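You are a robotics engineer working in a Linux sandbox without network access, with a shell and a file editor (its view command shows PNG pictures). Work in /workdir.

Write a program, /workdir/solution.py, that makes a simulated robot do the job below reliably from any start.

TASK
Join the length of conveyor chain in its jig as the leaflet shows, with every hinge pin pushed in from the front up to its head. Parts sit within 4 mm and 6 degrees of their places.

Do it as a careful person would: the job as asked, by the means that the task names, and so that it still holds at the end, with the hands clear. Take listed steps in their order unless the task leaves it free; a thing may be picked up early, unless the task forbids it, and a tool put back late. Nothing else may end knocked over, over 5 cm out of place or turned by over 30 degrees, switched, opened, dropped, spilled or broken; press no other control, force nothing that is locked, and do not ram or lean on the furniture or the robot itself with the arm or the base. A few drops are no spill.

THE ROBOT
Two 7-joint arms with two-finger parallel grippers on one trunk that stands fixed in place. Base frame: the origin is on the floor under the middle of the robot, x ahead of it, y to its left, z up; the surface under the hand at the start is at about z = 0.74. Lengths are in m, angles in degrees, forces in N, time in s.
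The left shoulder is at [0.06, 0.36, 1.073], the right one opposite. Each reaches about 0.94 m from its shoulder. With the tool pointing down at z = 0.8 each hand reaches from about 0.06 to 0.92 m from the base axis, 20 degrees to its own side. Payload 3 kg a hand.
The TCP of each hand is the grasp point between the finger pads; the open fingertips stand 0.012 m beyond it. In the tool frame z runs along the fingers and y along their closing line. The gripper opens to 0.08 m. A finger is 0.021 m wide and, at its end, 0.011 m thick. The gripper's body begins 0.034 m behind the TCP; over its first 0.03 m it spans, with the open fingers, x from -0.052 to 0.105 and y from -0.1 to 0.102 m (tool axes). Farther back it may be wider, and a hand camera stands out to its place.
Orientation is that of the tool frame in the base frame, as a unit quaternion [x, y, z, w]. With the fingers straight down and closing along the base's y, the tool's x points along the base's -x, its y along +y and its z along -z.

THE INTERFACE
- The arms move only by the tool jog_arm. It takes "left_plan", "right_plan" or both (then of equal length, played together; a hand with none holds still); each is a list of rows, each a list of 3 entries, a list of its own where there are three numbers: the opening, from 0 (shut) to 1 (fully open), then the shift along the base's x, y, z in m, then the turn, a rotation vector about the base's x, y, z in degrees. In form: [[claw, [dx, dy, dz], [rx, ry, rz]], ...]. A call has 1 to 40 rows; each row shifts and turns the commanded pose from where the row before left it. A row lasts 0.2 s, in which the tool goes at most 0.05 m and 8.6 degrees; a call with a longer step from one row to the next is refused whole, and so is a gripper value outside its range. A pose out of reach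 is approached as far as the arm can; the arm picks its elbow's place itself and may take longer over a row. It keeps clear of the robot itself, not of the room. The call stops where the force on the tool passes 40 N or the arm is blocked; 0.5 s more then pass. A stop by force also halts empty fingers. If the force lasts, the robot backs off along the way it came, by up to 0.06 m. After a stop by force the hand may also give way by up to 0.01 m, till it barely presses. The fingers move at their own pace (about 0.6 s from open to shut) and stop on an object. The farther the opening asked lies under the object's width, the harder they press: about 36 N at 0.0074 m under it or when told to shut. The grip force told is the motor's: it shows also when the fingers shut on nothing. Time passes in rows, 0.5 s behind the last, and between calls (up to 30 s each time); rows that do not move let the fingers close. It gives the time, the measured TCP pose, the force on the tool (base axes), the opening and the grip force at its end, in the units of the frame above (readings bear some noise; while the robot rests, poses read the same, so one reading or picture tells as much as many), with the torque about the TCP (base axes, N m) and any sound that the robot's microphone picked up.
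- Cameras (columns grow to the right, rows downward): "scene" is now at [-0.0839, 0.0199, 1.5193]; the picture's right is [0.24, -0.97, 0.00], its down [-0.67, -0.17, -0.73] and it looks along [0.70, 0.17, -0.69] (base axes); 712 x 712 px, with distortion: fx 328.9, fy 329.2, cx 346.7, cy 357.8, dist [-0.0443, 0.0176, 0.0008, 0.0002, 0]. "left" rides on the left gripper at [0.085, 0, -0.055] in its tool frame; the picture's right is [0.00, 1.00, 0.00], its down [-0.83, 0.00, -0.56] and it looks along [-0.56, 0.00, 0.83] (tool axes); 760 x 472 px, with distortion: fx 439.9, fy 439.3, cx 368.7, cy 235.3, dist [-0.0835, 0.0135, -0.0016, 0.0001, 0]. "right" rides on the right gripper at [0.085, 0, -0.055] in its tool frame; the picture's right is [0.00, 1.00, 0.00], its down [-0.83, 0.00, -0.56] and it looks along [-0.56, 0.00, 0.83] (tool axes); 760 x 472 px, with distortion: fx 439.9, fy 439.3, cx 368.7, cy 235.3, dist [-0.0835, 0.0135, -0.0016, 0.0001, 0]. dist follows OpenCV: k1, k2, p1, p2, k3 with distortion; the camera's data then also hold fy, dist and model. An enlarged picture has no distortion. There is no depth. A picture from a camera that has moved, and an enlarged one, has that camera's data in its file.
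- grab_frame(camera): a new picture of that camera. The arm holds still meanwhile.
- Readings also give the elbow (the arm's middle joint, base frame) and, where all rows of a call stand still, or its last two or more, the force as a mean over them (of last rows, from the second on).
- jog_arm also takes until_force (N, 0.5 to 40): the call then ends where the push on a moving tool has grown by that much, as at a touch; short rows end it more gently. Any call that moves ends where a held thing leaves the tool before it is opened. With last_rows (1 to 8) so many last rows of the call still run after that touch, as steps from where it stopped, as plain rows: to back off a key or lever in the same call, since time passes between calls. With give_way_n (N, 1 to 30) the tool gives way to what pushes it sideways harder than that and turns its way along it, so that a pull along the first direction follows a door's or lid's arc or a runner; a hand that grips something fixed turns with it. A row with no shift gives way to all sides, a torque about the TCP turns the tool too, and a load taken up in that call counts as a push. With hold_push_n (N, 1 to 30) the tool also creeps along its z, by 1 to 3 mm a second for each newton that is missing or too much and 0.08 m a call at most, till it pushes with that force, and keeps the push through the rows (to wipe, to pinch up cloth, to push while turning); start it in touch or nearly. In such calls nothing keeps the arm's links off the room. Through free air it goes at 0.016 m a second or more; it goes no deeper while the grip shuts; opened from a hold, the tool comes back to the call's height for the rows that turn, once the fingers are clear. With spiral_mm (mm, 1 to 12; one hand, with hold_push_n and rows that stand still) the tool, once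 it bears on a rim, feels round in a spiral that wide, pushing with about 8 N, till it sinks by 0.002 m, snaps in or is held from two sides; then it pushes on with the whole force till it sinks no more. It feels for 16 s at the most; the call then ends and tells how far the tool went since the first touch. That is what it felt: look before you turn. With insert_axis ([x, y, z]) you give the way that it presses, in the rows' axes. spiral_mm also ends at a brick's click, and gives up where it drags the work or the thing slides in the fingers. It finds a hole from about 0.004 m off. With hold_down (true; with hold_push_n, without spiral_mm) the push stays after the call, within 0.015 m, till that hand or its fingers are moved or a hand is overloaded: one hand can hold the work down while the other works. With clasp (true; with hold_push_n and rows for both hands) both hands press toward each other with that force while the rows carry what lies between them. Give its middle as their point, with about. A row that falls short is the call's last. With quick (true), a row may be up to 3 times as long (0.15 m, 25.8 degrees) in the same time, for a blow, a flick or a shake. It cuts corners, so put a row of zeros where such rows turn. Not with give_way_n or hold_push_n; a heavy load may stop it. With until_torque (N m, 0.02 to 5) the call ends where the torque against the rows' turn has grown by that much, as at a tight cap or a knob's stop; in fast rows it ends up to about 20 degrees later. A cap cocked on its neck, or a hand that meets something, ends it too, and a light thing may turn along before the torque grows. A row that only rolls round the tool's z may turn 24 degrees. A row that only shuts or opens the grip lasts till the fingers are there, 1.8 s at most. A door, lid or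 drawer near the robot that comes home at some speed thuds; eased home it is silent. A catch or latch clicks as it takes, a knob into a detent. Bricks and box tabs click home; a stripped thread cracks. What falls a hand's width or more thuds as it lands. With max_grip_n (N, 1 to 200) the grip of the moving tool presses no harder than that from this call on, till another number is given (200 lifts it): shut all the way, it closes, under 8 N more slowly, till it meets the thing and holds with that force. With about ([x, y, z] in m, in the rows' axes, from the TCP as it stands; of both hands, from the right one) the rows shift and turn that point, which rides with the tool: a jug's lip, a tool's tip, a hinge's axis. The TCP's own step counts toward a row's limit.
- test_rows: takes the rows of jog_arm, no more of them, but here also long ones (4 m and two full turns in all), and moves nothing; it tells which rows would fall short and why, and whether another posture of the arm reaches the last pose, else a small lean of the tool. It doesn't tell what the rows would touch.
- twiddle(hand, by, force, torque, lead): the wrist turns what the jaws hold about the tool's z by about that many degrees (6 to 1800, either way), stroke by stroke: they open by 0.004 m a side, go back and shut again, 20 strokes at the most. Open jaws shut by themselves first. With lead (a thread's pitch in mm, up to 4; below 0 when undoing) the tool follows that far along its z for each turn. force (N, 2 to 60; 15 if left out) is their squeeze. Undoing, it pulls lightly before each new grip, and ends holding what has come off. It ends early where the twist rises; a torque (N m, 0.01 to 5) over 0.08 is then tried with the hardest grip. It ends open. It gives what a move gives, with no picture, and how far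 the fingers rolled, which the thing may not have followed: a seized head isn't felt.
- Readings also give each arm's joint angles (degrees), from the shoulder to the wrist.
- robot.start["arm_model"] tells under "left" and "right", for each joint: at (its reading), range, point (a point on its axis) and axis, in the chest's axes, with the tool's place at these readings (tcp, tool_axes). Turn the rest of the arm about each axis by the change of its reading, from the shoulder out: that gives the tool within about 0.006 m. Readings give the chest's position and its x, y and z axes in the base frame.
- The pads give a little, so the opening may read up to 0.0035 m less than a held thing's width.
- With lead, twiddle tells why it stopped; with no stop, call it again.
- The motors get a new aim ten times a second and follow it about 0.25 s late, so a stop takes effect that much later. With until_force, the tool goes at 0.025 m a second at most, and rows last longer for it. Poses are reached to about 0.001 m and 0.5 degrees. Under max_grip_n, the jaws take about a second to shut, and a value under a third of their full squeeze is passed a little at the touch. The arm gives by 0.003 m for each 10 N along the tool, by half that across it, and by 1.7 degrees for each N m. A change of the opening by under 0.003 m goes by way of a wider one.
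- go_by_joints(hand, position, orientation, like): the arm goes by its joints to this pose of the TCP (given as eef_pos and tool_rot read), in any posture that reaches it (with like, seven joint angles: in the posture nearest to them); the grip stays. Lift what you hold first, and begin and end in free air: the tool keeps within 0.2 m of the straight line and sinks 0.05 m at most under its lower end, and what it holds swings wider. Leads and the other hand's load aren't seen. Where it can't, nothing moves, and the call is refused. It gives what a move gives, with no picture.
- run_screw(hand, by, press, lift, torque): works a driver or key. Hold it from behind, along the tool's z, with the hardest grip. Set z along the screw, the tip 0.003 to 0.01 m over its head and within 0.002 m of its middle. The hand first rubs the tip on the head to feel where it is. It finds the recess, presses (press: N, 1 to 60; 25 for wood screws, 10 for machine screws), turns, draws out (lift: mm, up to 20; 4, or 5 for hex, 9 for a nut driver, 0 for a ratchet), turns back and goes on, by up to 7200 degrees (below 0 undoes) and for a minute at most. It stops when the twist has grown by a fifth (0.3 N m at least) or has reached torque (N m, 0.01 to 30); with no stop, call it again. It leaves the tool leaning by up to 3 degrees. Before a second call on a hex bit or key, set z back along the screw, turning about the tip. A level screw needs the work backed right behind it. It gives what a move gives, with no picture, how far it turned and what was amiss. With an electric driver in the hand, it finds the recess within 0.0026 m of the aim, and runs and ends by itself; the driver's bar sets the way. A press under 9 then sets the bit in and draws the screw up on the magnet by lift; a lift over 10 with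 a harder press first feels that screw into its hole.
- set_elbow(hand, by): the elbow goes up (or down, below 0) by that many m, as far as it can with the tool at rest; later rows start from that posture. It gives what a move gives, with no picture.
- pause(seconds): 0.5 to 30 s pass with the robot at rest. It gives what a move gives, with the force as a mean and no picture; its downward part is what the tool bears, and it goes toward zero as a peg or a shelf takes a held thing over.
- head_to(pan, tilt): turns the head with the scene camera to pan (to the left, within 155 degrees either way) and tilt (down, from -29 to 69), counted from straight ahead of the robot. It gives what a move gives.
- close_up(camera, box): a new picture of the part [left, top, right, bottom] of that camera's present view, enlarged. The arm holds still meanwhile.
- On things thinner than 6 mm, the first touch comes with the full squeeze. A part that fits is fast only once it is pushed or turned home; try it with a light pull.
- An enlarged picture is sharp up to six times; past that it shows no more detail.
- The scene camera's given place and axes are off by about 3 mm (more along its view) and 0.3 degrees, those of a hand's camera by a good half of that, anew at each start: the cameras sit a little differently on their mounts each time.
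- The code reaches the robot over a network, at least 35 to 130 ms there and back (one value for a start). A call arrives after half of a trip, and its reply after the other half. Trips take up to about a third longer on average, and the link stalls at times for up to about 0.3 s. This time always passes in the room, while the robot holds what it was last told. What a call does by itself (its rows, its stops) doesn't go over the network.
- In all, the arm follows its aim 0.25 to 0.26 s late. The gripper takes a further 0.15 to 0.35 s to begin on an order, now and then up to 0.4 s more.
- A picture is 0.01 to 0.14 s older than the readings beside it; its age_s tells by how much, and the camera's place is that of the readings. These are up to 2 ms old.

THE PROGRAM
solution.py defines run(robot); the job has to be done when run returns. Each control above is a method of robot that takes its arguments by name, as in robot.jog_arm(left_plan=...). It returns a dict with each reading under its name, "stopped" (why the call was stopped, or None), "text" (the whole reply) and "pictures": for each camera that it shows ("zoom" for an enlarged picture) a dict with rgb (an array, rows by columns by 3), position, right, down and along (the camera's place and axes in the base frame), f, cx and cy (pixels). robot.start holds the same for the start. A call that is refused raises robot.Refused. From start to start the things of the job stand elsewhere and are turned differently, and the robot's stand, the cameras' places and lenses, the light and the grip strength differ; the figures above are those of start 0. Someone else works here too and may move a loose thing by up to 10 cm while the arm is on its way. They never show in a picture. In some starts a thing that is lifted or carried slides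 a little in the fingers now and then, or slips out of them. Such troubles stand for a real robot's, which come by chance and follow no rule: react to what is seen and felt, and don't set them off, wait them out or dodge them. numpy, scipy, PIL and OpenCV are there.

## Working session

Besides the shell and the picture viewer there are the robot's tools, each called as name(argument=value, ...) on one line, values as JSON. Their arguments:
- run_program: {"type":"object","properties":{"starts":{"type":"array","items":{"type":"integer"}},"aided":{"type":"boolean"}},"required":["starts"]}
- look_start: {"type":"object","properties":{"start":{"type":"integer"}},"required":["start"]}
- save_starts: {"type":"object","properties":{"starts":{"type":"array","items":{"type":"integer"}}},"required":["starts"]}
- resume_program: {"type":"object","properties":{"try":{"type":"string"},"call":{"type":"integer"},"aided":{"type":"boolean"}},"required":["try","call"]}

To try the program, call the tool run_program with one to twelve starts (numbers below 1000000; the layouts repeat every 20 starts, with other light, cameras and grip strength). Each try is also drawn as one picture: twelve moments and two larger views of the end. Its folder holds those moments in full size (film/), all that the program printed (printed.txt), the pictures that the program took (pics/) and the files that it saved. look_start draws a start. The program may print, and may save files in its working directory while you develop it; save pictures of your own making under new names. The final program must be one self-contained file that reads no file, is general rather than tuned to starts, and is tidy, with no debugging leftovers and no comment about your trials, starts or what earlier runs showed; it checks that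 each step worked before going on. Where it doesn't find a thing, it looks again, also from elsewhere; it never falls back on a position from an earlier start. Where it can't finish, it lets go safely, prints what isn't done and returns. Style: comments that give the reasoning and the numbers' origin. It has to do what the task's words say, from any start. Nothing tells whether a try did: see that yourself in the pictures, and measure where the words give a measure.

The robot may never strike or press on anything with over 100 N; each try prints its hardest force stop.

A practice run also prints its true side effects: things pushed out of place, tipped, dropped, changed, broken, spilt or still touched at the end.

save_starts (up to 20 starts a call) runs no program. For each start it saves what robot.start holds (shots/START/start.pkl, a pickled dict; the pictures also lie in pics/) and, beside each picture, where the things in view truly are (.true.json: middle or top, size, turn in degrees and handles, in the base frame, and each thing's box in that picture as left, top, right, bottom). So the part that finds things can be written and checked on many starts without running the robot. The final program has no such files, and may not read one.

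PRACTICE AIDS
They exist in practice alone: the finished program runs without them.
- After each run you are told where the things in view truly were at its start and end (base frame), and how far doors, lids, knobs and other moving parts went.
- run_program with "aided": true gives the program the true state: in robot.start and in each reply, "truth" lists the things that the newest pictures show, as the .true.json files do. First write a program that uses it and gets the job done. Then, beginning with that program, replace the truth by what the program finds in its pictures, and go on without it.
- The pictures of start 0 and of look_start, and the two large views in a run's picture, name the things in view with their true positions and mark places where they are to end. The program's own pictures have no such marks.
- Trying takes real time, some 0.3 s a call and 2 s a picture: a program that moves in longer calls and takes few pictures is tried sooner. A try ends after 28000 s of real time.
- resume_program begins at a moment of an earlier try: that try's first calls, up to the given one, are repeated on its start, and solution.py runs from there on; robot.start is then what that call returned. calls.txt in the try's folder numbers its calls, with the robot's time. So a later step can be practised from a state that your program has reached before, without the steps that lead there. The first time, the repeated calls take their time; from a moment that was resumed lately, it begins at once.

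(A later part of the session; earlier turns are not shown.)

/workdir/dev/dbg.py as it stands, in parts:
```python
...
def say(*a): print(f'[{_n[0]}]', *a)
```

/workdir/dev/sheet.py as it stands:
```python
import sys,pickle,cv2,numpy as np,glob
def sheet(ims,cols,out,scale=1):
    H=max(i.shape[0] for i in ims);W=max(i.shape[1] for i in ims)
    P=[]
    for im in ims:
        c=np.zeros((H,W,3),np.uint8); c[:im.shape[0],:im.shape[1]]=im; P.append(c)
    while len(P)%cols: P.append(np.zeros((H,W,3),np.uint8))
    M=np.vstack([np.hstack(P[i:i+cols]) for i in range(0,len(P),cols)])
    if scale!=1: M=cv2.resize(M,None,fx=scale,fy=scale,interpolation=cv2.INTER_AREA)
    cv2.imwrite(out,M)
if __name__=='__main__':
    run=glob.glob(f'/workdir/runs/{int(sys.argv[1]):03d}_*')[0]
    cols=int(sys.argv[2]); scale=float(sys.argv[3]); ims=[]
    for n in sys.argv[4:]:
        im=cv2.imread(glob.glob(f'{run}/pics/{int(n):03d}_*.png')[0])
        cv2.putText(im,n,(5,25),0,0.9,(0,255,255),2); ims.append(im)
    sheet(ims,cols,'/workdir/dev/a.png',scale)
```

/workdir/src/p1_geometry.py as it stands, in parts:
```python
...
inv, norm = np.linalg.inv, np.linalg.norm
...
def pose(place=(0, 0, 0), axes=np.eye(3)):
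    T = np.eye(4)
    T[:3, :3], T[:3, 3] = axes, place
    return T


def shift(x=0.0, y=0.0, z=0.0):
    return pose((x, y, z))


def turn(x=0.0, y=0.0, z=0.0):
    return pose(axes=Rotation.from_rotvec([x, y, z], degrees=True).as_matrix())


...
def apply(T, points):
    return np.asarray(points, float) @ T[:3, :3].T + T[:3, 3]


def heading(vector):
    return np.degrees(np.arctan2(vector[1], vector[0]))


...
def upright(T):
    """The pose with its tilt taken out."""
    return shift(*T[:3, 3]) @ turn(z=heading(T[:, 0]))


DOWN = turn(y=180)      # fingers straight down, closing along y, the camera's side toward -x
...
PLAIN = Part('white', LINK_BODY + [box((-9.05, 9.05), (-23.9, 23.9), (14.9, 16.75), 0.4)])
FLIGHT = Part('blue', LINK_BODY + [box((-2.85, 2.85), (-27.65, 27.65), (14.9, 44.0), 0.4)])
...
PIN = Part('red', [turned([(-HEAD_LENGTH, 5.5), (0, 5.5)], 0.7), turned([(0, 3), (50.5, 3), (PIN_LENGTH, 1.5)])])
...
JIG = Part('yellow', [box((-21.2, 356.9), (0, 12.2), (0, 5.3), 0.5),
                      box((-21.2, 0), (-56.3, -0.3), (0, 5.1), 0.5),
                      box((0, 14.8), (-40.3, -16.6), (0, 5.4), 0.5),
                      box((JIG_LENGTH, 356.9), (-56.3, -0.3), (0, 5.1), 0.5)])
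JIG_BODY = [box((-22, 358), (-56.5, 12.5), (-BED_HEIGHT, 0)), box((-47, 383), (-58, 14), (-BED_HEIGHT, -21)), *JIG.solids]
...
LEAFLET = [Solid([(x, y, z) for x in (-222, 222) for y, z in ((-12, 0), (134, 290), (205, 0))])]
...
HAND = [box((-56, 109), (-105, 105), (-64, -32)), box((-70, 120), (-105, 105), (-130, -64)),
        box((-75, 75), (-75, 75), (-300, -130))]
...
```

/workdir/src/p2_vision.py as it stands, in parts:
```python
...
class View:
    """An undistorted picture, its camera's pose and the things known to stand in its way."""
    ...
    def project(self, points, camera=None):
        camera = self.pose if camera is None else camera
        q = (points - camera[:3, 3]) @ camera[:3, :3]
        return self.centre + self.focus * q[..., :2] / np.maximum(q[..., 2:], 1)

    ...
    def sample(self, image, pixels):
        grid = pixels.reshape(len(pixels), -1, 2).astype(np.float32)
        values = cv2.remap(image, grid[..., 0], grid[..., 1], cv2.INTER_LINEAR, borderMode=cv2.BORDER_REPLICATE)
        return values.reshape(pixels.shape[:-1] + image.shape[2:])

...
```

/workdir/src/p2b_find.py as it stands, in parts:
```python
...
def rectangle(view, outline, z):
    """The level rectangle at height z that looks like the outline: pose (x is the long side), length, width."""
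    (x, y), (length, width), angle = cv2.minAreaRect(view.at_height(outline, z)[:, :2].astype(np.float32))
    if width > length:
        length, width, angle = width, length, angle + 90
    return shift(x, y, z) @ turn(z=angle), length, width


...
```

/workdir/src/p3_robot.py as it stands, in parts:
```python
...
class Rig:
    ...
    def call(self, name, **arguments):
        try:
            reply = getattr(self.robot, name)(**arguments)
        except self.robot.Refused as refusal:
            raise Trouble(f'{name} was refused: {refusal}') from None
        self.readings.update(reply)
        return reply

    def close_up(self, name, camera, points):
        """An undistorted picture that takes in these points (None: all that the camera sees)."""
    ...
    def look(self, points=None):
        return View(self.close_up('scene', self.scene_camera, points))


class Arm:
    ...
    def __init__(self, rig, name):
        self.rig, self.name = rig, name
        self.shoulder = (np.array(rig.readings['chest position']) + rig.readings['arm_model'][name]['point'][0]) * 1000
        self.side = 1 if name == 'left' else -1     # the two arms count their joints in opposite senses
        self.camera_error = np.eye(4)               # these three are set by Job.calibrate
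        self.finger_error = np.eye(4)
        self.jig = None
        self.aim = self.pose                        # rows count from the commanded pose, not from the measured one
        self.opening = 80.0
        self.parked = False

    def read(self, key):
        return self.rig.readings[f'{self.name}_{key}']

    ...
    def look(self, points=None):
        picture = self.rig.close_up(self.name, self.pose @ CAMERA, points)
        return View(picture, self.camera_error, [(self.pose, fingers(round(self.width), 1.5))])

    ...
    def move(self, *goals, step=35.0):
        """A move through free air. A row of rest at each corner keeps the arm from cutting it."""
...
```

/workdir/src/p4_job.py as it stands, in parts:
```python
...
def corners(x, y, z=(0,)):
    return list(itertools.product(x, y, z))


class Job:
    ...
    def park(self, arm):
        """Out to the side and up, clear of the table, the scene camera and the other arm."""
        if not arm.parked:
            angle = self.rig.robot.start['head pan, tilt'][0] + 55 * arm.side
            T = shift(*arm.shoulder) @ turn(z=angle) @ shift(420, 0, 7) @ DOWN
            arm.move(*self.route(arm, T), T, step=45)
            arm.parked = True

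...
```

```bash
cd /workdir && cat dev/core.py dev/dbg.py dev/ov.py dev/t_plan.py dev/t_find.py; ls runs runs/008_start1 | head -60
```

```text
import sys,glob
exec(''.join(open(f).read() for f in sorted(glob.glob('/workdir/src/p[1-9]*.py')))+open('/workdir/dev/dbg.py').read())
sys.path.insert(0,'/workdir/dev')
from sheet import sheet
def snap(start,n):
    d=pickle.load(open(glob.glob(f'/workdir/runs/00[56]_start{start}/snap{n:03d}.pkl')[0],'rb')); return d
def truth(start):
    out=[]
    import json
    seen=[]
    for n in range(1,7):
        for t in snap(start,n)['truth'] or []:
            k=(t['name'],tuple(t['centre']))
            if k not in seen: seen.append(k); out.append(t)
    return out


# ---- development only ----
import pickle
np.set_printoptions(precision=2, suppress=True, linewidth=200)
_n = [0]
_call = Rig.call
def _logged(self, name, **a):
    r = _call(self, name, **a); _n[0] += 1
    if name == 'close_up': self.last_pic = _n[0]
    return r
Rig.call = _logged
_vinit = View.__init__
def _vi(self, picture, *a, **k):
    _vinit(self, picture, *a, **k); self.no = _n[0]; self.raw = picture['rgb']
View.__init__ = _vi
def overlay(view, things, name=None, others=()):
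    im = np.clip(view.rgb[:, :, ::-1] * 1.15, 0, 255).astype(np.uint8).copy()
    for part, T in things:
        e = Edges(view, part, T, 0.7, others)
        if not len(e.points): continue
        m = np.abs(e.misses(T))
        for p, d in zip(view.project(apply(T, e.points)), m):
            cv2.circle(im, tuple((p * 16).astype(int).tolist()), 16, (0, 255, 0) if d < 0.3 else (255, 0, 255), -1, cv2.LINE_AA, 4)
    if name is not None: cv2.imwrite(f'ov_{view.no:03d}{name}.jpg', im)
    return im
def say(*a): print(f'[{_n[0]}]', *a)
import sys,glob,cv2,os
sys.path.insert(0,'/workdir/dev')
from sheet import sheet
# ov.py RUN[:START] cols scale callnumbers...   (overlay if there is one, else the raw picture; 12r = raw)
r=sys.argv[1].split(':'); run=glob.glob(f'/workdir/runs/{int(r[0]):03d}_start'+(r[1] if len(r)>1 else '*'))[0]
calls=[int(l.split()[0]) for l in open(run+'/calls.txt') if 'close_up' in l]
zoom=sorted(glob.glob(run+'/pics/*_zoom.png'),key=lambda f:int(os.path.basename(f).split('_')[0]))
raws=dict(zip(calls[::-1],zoom[::-1]))
ims=[]
if os.path.exists('/workdir/dev/a.png'): os.remove('/workdir/dev/a.png')
for n in sys.argv[4:]:
    raw=n.endswith('r'); n=n.rstrip('r')
    fs=([] if raw else sorted(glob.glob(f'{run}/ov_{int(n):03d}[!0-9]*')))[-1:] or [raws[int(n)]]
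    im=cv2.imread(fs[0]); cv2.putText(im,n,(5,25),0,0.9,(0,255,255),2); ims.append(im)
sheet(ims,int(sys.argv[2]),'/workdir/dev/a.png',float(sys.argv[3]))
exec(open('/workdir/dev/core.py').read())
import time
lay=pickle.load(open('/workdir/dev/layouts.pkl','rb'))
class FakeRobot:
    def __init__(s,n): s.start=pickle.load(open(f'/workdir/shots/{n%20}/start.pkl','rb'))
for s in [int(a) for a in sys.argv[1:]] or range(20,40):
    t0=time.time()
    jig,lf,tr=lay[s]; J=Job(FakeRobot(s)); J.jig=upright(jig); J.jig[2,3]=770; J.leaflet=lf; J.leaflet[2,3]=740
    for t in tr:
        c=np.array(t['centre'])*1000
        if 'link' in t['name']: J.loose.append(Thing(PLAIN if 'plain' in t['name'] else FLIGHT, shift(c[0],c[1],740)@turn(z=t['yaw'])))
        elif 'pin' in t['name']: J.loose.append(Thing(PIN, shift(*c)@turn(z=t['yaw'])@shift(y=-23)))
    J.seen=[t.middle[:2] for t in J.loose]
    pins=[apply(inv(J.jig),t.middle) for t in J.loose if t.part is PIN]
    (left, _, _), (right, _, _), y = np.min(pins, 0), np.max(pins, 0), np.median(pins, 0)[1]
    J.rack=[box((left - 20, max(right, left + 180) + 20), (y - 16, y + 36), (-BED_HEIGHT, -3))]
    for a in J.arms: a.parked=True
    def use(arm):
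        for a in J.arms: a.parked=a is not arm
        arm.jig=J.jig
    out=[]
    try:
      for kind,n in STEPS:
        if kind=='link':
            for _ in range(3):
                thing,arm,grip,spot=J.plan_link([t for t in J.loose if t.part is CHAIN[n]],n); use(arm); J.loose.remove(thing)
                if spot is None: out.append(f'{arm.name[0].upper()}{arm.spare_reach(thing.pose@grip.tool):.0f}'); J.chain.append(LINK_PLACES[n]); break
                out.append(f'[{arm.name[0]} relay c{grip.cost} r{arm.spare_reach(thing.pose@grip.tool):.0f} {apply(inv(J.jig),thing.middle)[:2].round()}->{(inv(J.jig)@spot)[:2,3].round()}]'); J.loose.append(Thing(thing.part,spot))
        else:
            way=[J.hole(J.jig,n)@shift(y=y)@PIN_GRIP.tool for y in (-62,-40,-20,0)]
            b=[t for t in J.loose if t.part is FLIGHT and min(J.room(T,20,[t.body]) for T in way)<8]
            if b: out.append('BLOCK')
            o=[(apply(inv(J.jig), t.middle)[0] + 1000 * (arm.side > 0), t, arm) for t in J.loose if t.part is PIN for arm in J.arms if min(arm.spare_reach(T) for T in way) > 8 and arm.spare_reach(t.pose @ PIN_GRIP.tool) > 6]
            if not o: out.append('NOPIN'+str([(round(min(a.spare_reach(T) for T in way)),round(max(a.spare_reach(t.pose@PIN_GRIP.tool) for t in J.loose if t.part is PIN))) for a in J.arms])); continue
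            _,t,arm=min(o,key=lambda o:o[0]); use(arm)
            out.append('p'+arm.name[0]+('' if J.can_hold(arm,t,PIN_GRIP) else '!')); J.loose.remove(t)
    except Trouble as e: out.append(str(e)+str([(t.middle.round(),round(heading(t.pose[:,0]))) for t in J.loose if t.part is CHAIN[n]]))
    print(s-20,' '.join(out),round(time.time()-t0,1))
exec(open('/workdir/dev/core.py').read())
import time
out={}
for s in [int(a) for a in sys.argv[1:]] or range(20,40):
    t0=time.time(); tr=truth(s)
    jig=find_jig(View(snap(s,2)['pic']),740)
    if jig is None: print(s,'no jig'); continue
    j2=find_jig(View(snap(s,3)['pic']),740)
    pins=np.array([t['centre'] for t in tr if 'pin' in t['name']])*1000
    line=f'{s} jig {jig[:3,3].round()} {heading(jig[:,0]):.1f} d{offset(jig,j2)[:3].round(1) if j2 is not None else None} rack {apply(inv(jig),pins.mean(0)).round()}'
    if j2 is not None: jig=j2
    wanted=lambda T: apart(T,jig@shift(170))<700
    for ns in ((3,),(4,5)):
        L=[];P=[]
        for n in ns:
            v=View(snap(s,n)['pic']); L+=find_plain(v,740,wanted)+find_flights(v,740,wanted); P+=find_pins(v,763,wanted)
        th=distinct(L,30)+distinct(P,10); ok=[];miss=[];used=set()
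        for t in tr:
            if 'leaf' in t['name']: continue
            c=np.array(t['centre'])*1000; m=min(th,key=lambda x:norm(x.middle-c)); d=norm(m.middle-c)
            if d<15: used.add(id(m)); ok.append((d,abs(wrap(heading(m.pose[:,0])-t['yaw'])),m.match))
            else: miss.append(t['name'][0])
        ok=np.array(ok)
        line+=f' | maxd {ok[:,0].max():.0f} yaw {ok[ok[:,1]<90,1].max():.0f} flips {(ok[:,1]>90).sum()} minq {ok[:,2].min():.2f} miss {"".join(miss)} false {[(x.part.colour,round(float(x.match),2)) for x in th if id(x) not in used]}'
    lf,sc=find_leaflet(View(snap(s,6)['pic']),jig); lf3,sc3=find_leaflet(View(snap(s,3)['pic']),jig)
    T=[t for t in tr if 'leaf' in t['name']]
    line+=f'\n     leaf {offset(jig,lf)[[0,1,5]].round()} {sc:.1f} {sc3:.1f} {offset(lf,lf3)[[0,1,5]].round()}'+(str(offset(lf,shift(*np.array(T[0]["centre"])*1000)@turn(z=T[0]["yaw"])@shift(y=-96.5))[[0,1,5]].round()) if T else '')
    out[s]=(jig,lf,tr)
    print(line,round(time.time()-t0,1))
if len(out)>15: pickle.dump(out,open('/workdir/dev/layouts.pkl','wb'))
runs:
002_start1
003_start1
004_start1
005_start20
005_start21
005_start22
005_start23
005_start24
005_start25
005_start26
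005_start27
005_start28
005_start29
006_start30
006_start31
006_start32
006_start33
006_start34
006_start35
006_start36
006_start37
006_start38
006_start39
007_start1
008_start1

runs/008_start1:
calls.txt
film
film.png
fing_left_0.pkl
fing_left_40.pkl
fing_left_80.pkl
fing_right_0.pkl
fing_right_40.pkl
fing_right_80.pkl
ov_003.jpg
ov_005.jpg
ov_007.jpg
ov_009.jpg
ov_011.jpg
ov_013.jpg
ov_015.jpg
ov_023.jpg
ov_030.jpg
ov_032.jpg
ov_039.jpg
ov_046.jpg
ov_048.jpg
ov_054.jpg
ov_061.jpg
ov_071.jpg
ov_073.jpg
ov_075.jpg
ov_077.jpg
ov_079.jpg
ov_081.jpg
ov_090.jpg
ov_097.jpg
```

View /workdir/start0/pics/000_scene.png

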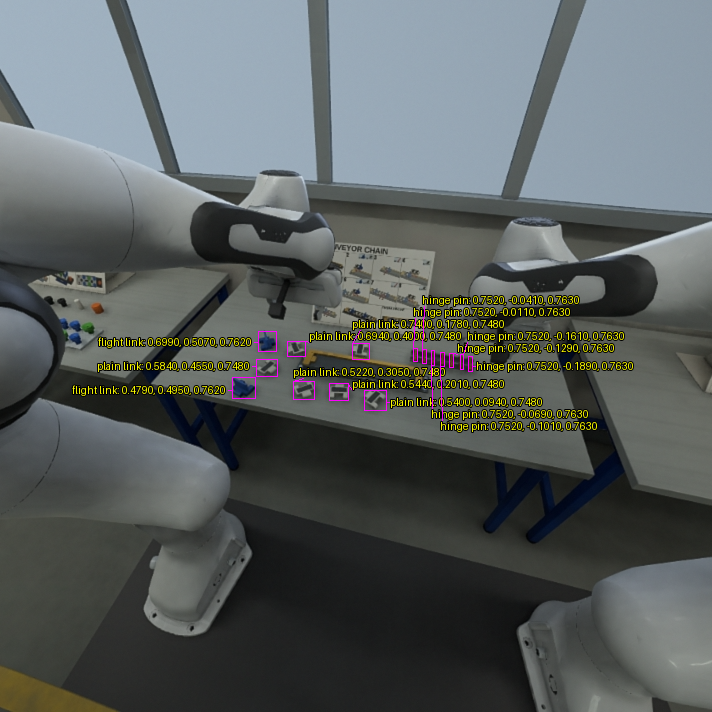

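```bash
cd /workdir && cat > dev/top.py <<'EOF'
exec(open('/workdir/dev/core.py').read())
lay=pickle.load(open('/workdir/dev/layouts.pkl','rb'))
ims=[]
for s in range(20,40):
    jig,lf,tr=lay[s]; jig=upright(jig)
    S=0.42; im=np.full((290,460,3),235,np.uint8)
    def px(p):
        q=apply(inv(jig),p); return np.stack([(q[...,0]+420)*S,(330-q[...,1])*S],-1).astype(np.int32)
    def draw(T,solids,col):
        for so in solids: cv2.fillConvexPoly(im,cv2.convexHull(px(apply(T,so.points))),col)
    draw(lf,LEAFLET,(200,220,200)); draw(jig,JIG_BODY[:1],(150,150,150)); draw(jig,JIG.solids,(0,200,230))
    for t in tr:
        c=np.array(t['centre'])*1000
        if 'plain' in t['name']: draw(shift(c[0],c[1],740)@turn(z=t['yaw']),PLAIN.solids,(60,60,60))
        elif 'flight' in t['name']: draw(shift(c[0],c[1],740)@turn(z=t['yaw']),FLIGHT.solids,(230,90,0))
        elif 'pin' in t['name']: draw(shift(*c)@turn(z=t['yaw'])@shift(y=-23),PIN.solids,(0,0,220))
    st=pickle.load(open(f'/workdir/shots/{s%20}/start.pkl','rb'))
    for n,col in (('left',(0,150,0)),('right',(150,0,150))):
        sh=(np.array(st['chest position'])+st['arm_model'][n]['point'][0])*1000
        r=np.sqrt(718**2-(750+207-sh[2])**2)+88
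        cv2.circle(im,tuple(px(sh).tolist()),int(r*S),col,1)
    cv2.putText(im,f'{s-20} yaw {heading(jig[:,0]):.0f}',(5,18),0,0.6,(0,0,0),2)
    cv2.rectangle(im,(0,0),(459,289),(0,0,0),1)
    ims.append(im)
sheet(ims,4,'/workdir/dev/a.png',1.0)
EOF
rm -f dev/a.png; python3 dev/top.py; ls runs/008_start1/film
```

```text
00_0s.png
01_17s.png
02_34s.png
03_53s.png
04_71s.png
05_88s.png
06_115s.png
07_140s.png
08_165s.png
09_195s.png
10_232s.png
11_265s.png
```

View /workdir/dev/a.png

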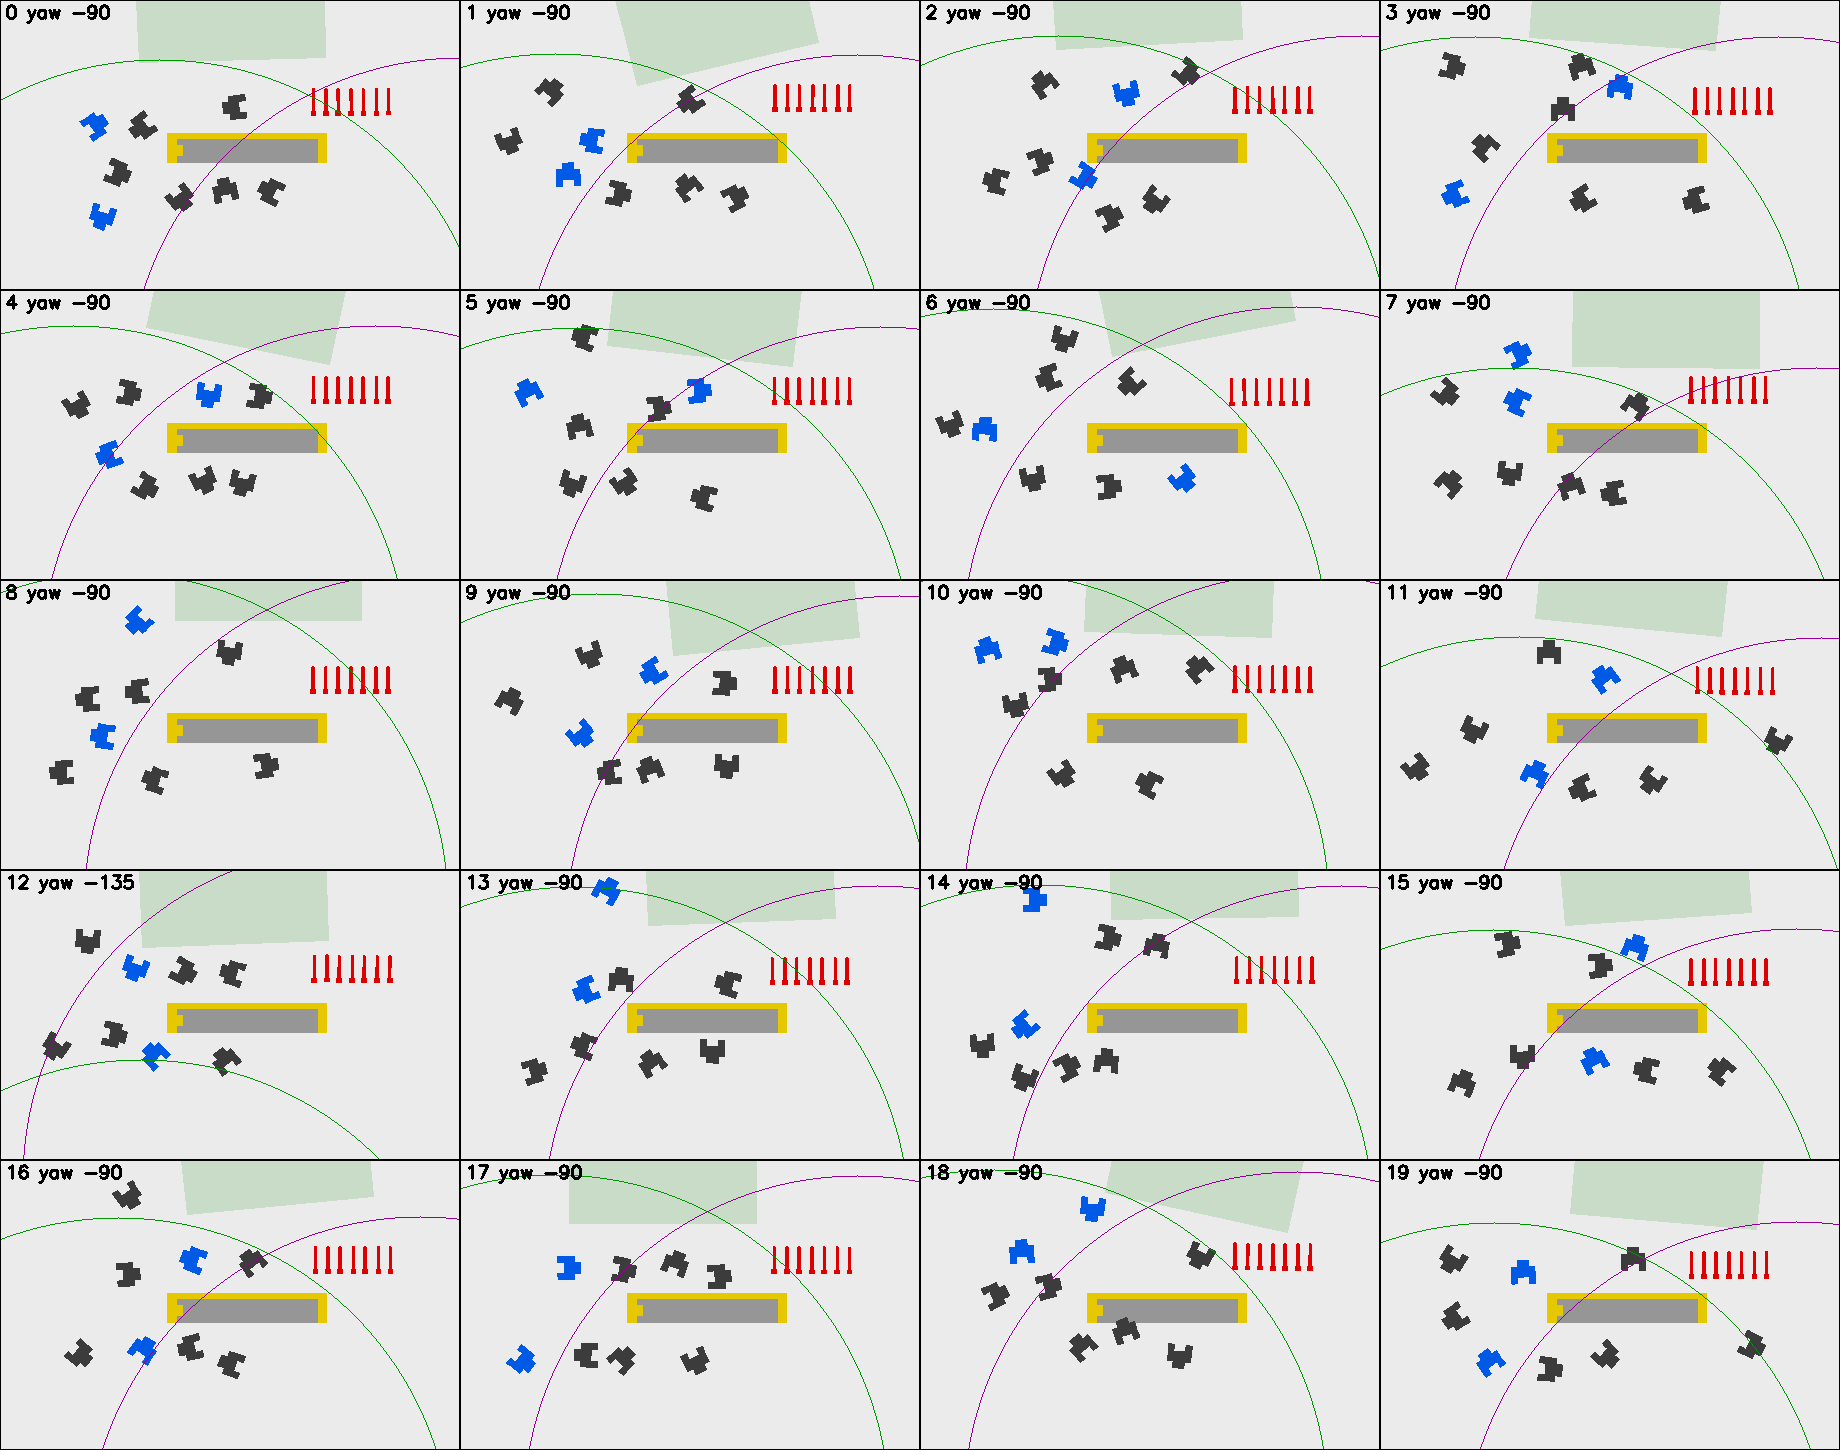

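View /workdir/runs/008_start1/film.png

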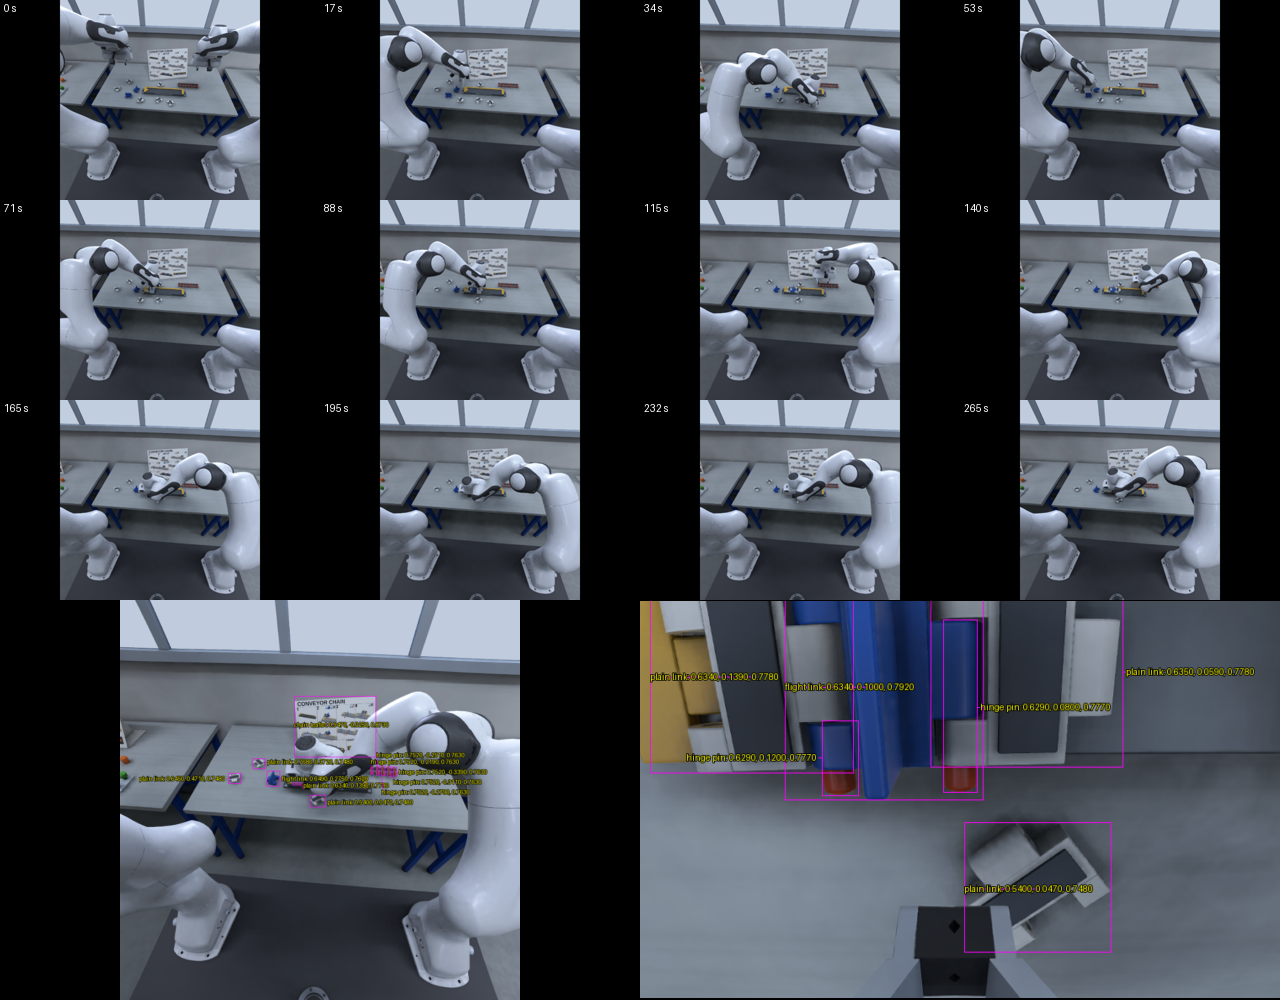

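```bash
cd /workdir && cat > dev/exp6.py <<'EOF'


def run(robot):
    job = Job(robot); rig = job.rig; L, R = job.arms
    job.park(R)
    rig.call('head_to', pan=0, tilt=20)
    v = rig.look(); rig.scene_camera = v.pose
    out = []
    for spin, lean in ((0, 0), (90, 0), (-90, 0), (180, 0), (0, -60)):
        T = shift(520, 60, 1280) @ turn(z=spin) @ DOWN @ turn(y=lean)
        try:
            L.move(T)
        except Trouble as e: print(e)
        pic = rig.close_up('scene', rig.scene_camera, apply(L.pose, corners((-120, 120), (-120, 120), (-150, 20))))
        out.append((pic, L.pose)); say(spin, lean, L.read('joint angles'))
    pickle.dump(out, open('hand.pkl', 'wb'))
EOF
cat > dev/build.sh <<'EOF'
#!/bin/sh
cd /workdir && cat src/p1_geometry.py src/p2_vision.py src/p2b_find.py src/p3_robot.py src/p4_job.py "$@" > solution.py && python3 -m py_compile solution.py
EOF
chmod +x dev/build.sh; dev/build.sh dev/dbg.py dev/exp6.py
```

```text
(no output)
```

run_program(starts=[1])

```text
start 1: the program ran to its end; ended at 28 s after 13 calls; force stops 0; side effects: none; picture: runs/009_start1/film.png
truly, at the start (base frame, m): plain link middle [0.522, 0.209, 0.748], turned -101.0 degrees; flight link middle [0.649, 0.275, 0.762], turned 83.0 degrees; plain link middle [0.768, 0.372, 0.748], turned -43.0 degrees; plain link middle [0.645, 0.471, 0.748], turned -160.0 degrees; plain link middle [0.54, 0.047, 0.748], turned 39.0 degrees; flight link middle [0.568, 0.331, 0.762], turned 2.0 degrees; plain link middle [0.515, -0.069, 0.748], turned -62.0 degrees; plain link middle [0.743, 0.043, 0.748], turned 126.0 degrees; hinge pin middle [0.752, -0.161, 0.763], turned -90.0 degrees; hinge pin middle [0.752, -0.191, 0.763], turned -90.0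 degrees; hinge pin middle [0.752, -0.219, 0.763], turned -90.0 degrees; hinge pin middle [0.752, -0.251, 0.763], turned -90.0 degrees; hinge pin middle [0.752, -0.279, 0.763], turned -90.0 degrees; hinge pin middle [0.752, -0.311, 0.763], turned -90.0 degrees; hinge pin middle [0.752, -0.339, 0.763], turned -90.0 degrees
truly, at the end (base frame, m): plain link middle [0.522, 0.209, 0.748], turned -101.0 degrees; flight link middle [0.649, 0.275, 0.762], turned 83.0 degrees; plain link middle [0.768, 0.372, 0.748], turned -43.0 degrees; plain link middle [0.645, 0.471, 0.748], turned -160.0 degrees; plain link middle [0.54, 0.047, 0.748], turned 39.0 degrees; flight link middle [0.568, 0.331, 0.762], turned 2.0 degrees; plain link middle [0.743, 0.043, 0.748], turned 126.0 degrees; hinge pin middle [0.752, -0.219, 0.763], turned -90.0 degrees; hinge pin middle [0.752, -0.251, 0.763], turned -90.0 degrees; hinge pin middle [0.752, -0.279, 0.763], turned -90.0 degrees; hinge pin middle [0.752, -0.311, 0.763], turned -90.0 degrees; hinge pin middle [0.752, -0.339, 0.763], turned -90.0 degrees
[5] 0 0 [12.9, -0.1, 20.3, 87.5, -0.1, 92.7, 33.3]
[7] 90 0 [-65.4, -22.9, 80.7, 87.1, 22.5, 96.3, 107.2]
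[9] -90 0 [-42.4, -1.1, 74.6, 88.0, 1.2, 92.3, -58.1]
[11] 180 0 [-36.9, -0.3, 69.8, 87.7, 0.3, 92.6, -147.6]
[13] 0 -60 [-49.6, -74.7, 61.8, 128.4, 66.1, 41.5, -6.8]
```

```bash
cd /workdir && cat > dev/hand.py <<'EOF'
exec(open('/workdir/dev/core.py').read())
out=pickle.load(open('/workdir/runs/009_start1/hand.pkl','rb'))
ims=[]
for pic,T in out:
    v=View(pic); im=pic['rgb'][:,:,::-1].copy()
    for so in HAND[:int(sys.argv[1]) if len(sys.argv)>1 else 0]:
        for a,b in so.edges[:,:2]:
            p=v.project(apply(T,[a,b])).astype(int); cv2.line(im,tuple(p[0].tolist()),tuple(p[1].tolist()),(0,255,0),1)
    for p in ((0,0,0),(85,0,-55)):
        cv2.circle(im,tuple(v.project(apply(T,p)).astype(int).tolist()),3,(0,0,255),-1)
    ims.append(im)
sheet(ims,3,'/workdir/dev/a.png',0.9)
EOF
rm -f dev/a.png; python3 dev/hand.py
```

```text
(no output)
```

View /workdir/dev/a.png

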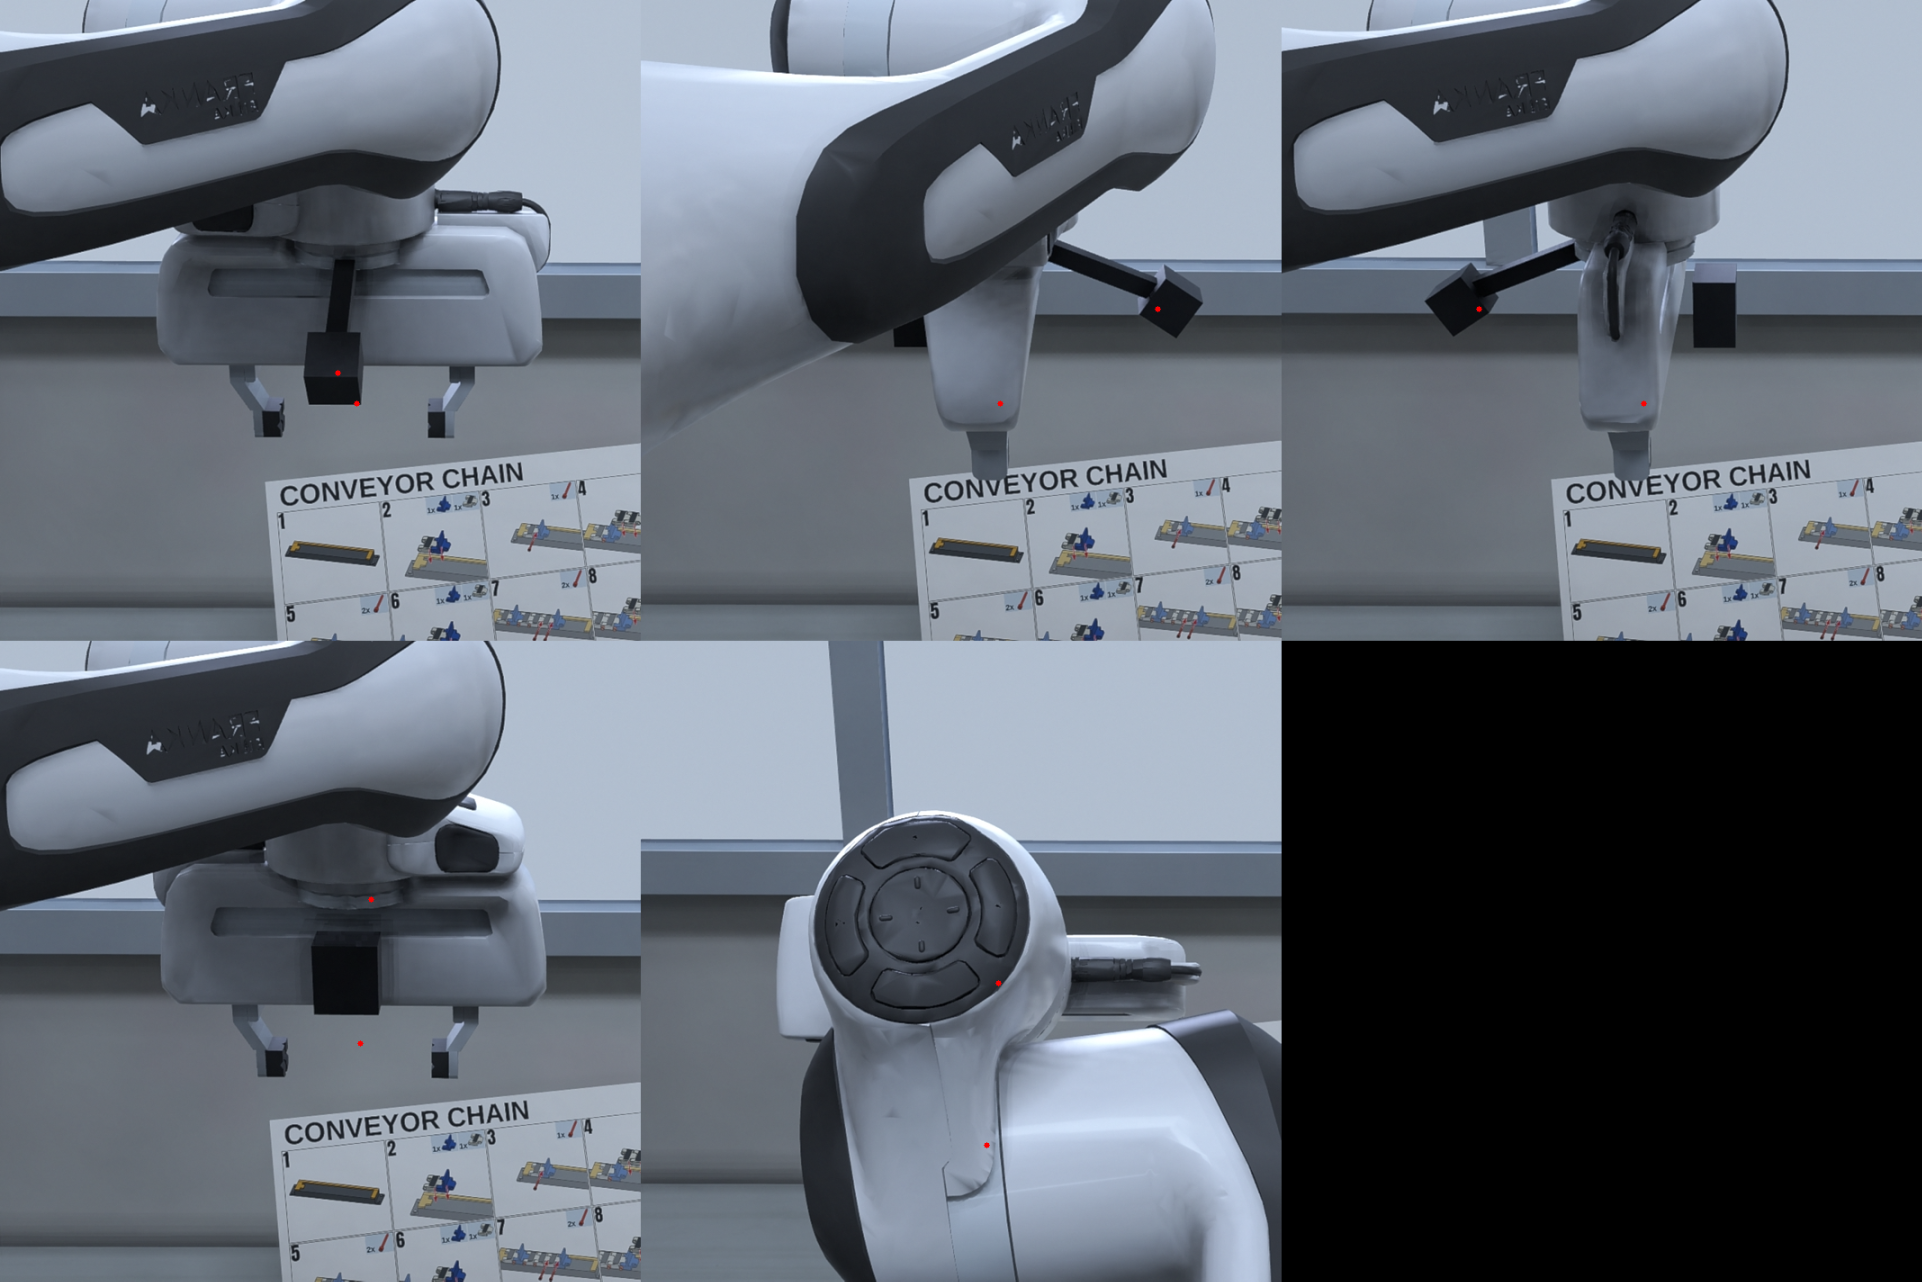

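```bash
cd /workdir && cat > dev/hand.py <<'EOF'
exec(open('/workdir/dev/core.py').read())
out=pickle.load(open('/workdir/runs/009_start1/hand.pkl','rb'))
# rectify each picture onto a plane of the tool frame, with a 10 mm grid
ims=[]
def rect(i,axis,val):
    pic,T=out[i]; v=View(pic); S=3
    a,z=np.meshgrid(np.arange(-120,120,1/S),np.arange(-130,25,1/S))
    P=np.stack([a,np.full_like(a,val),z] if axis=='y' else [np.full_like(a,val),a,z],-1)
    im=v.sample(pic['rgb'].astype(np.float32),v.project(apply(T,P)))[:,:,::-1]
    im=np.clip(255*(im/255)**0.7,0,255).astype(np.uint8).copy()
    for k in range(-120,121,10):
        for m in range(-130,26,10): cv2.circle(im,((k+120)*S,(m+130)*S),1,(0,0,255) if k%50==0 or m%50==0 else (0,255,0),-1)
    cv2.putText(im,f'{i} {axis}={val}',(5,20),0,0.6,(0,255,255),2)
    ims.append(im)
rect(2,'y',-13); rect(2,'y',-100); rect(0,'x',100); rect(3,'x',-52); rect(1,'y',100); rect(3,'x',-10)
sheet(ims,2,'/workdir/dev/a.png',1.0)
for pic,T in out: print(apply(inv(T),View(pic).pose[:3,3]))
EOF
rm -f dev/a.png; python3 dev/hand.py
```

```text
[ 591.32  -57.32 -273.93]
[  57.84  590.38 -276.02]
[ -63.33 -590.84 -274.48]
[-592.     64.59 -272.86]
[  59.01  -57.85 -649.83]
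```

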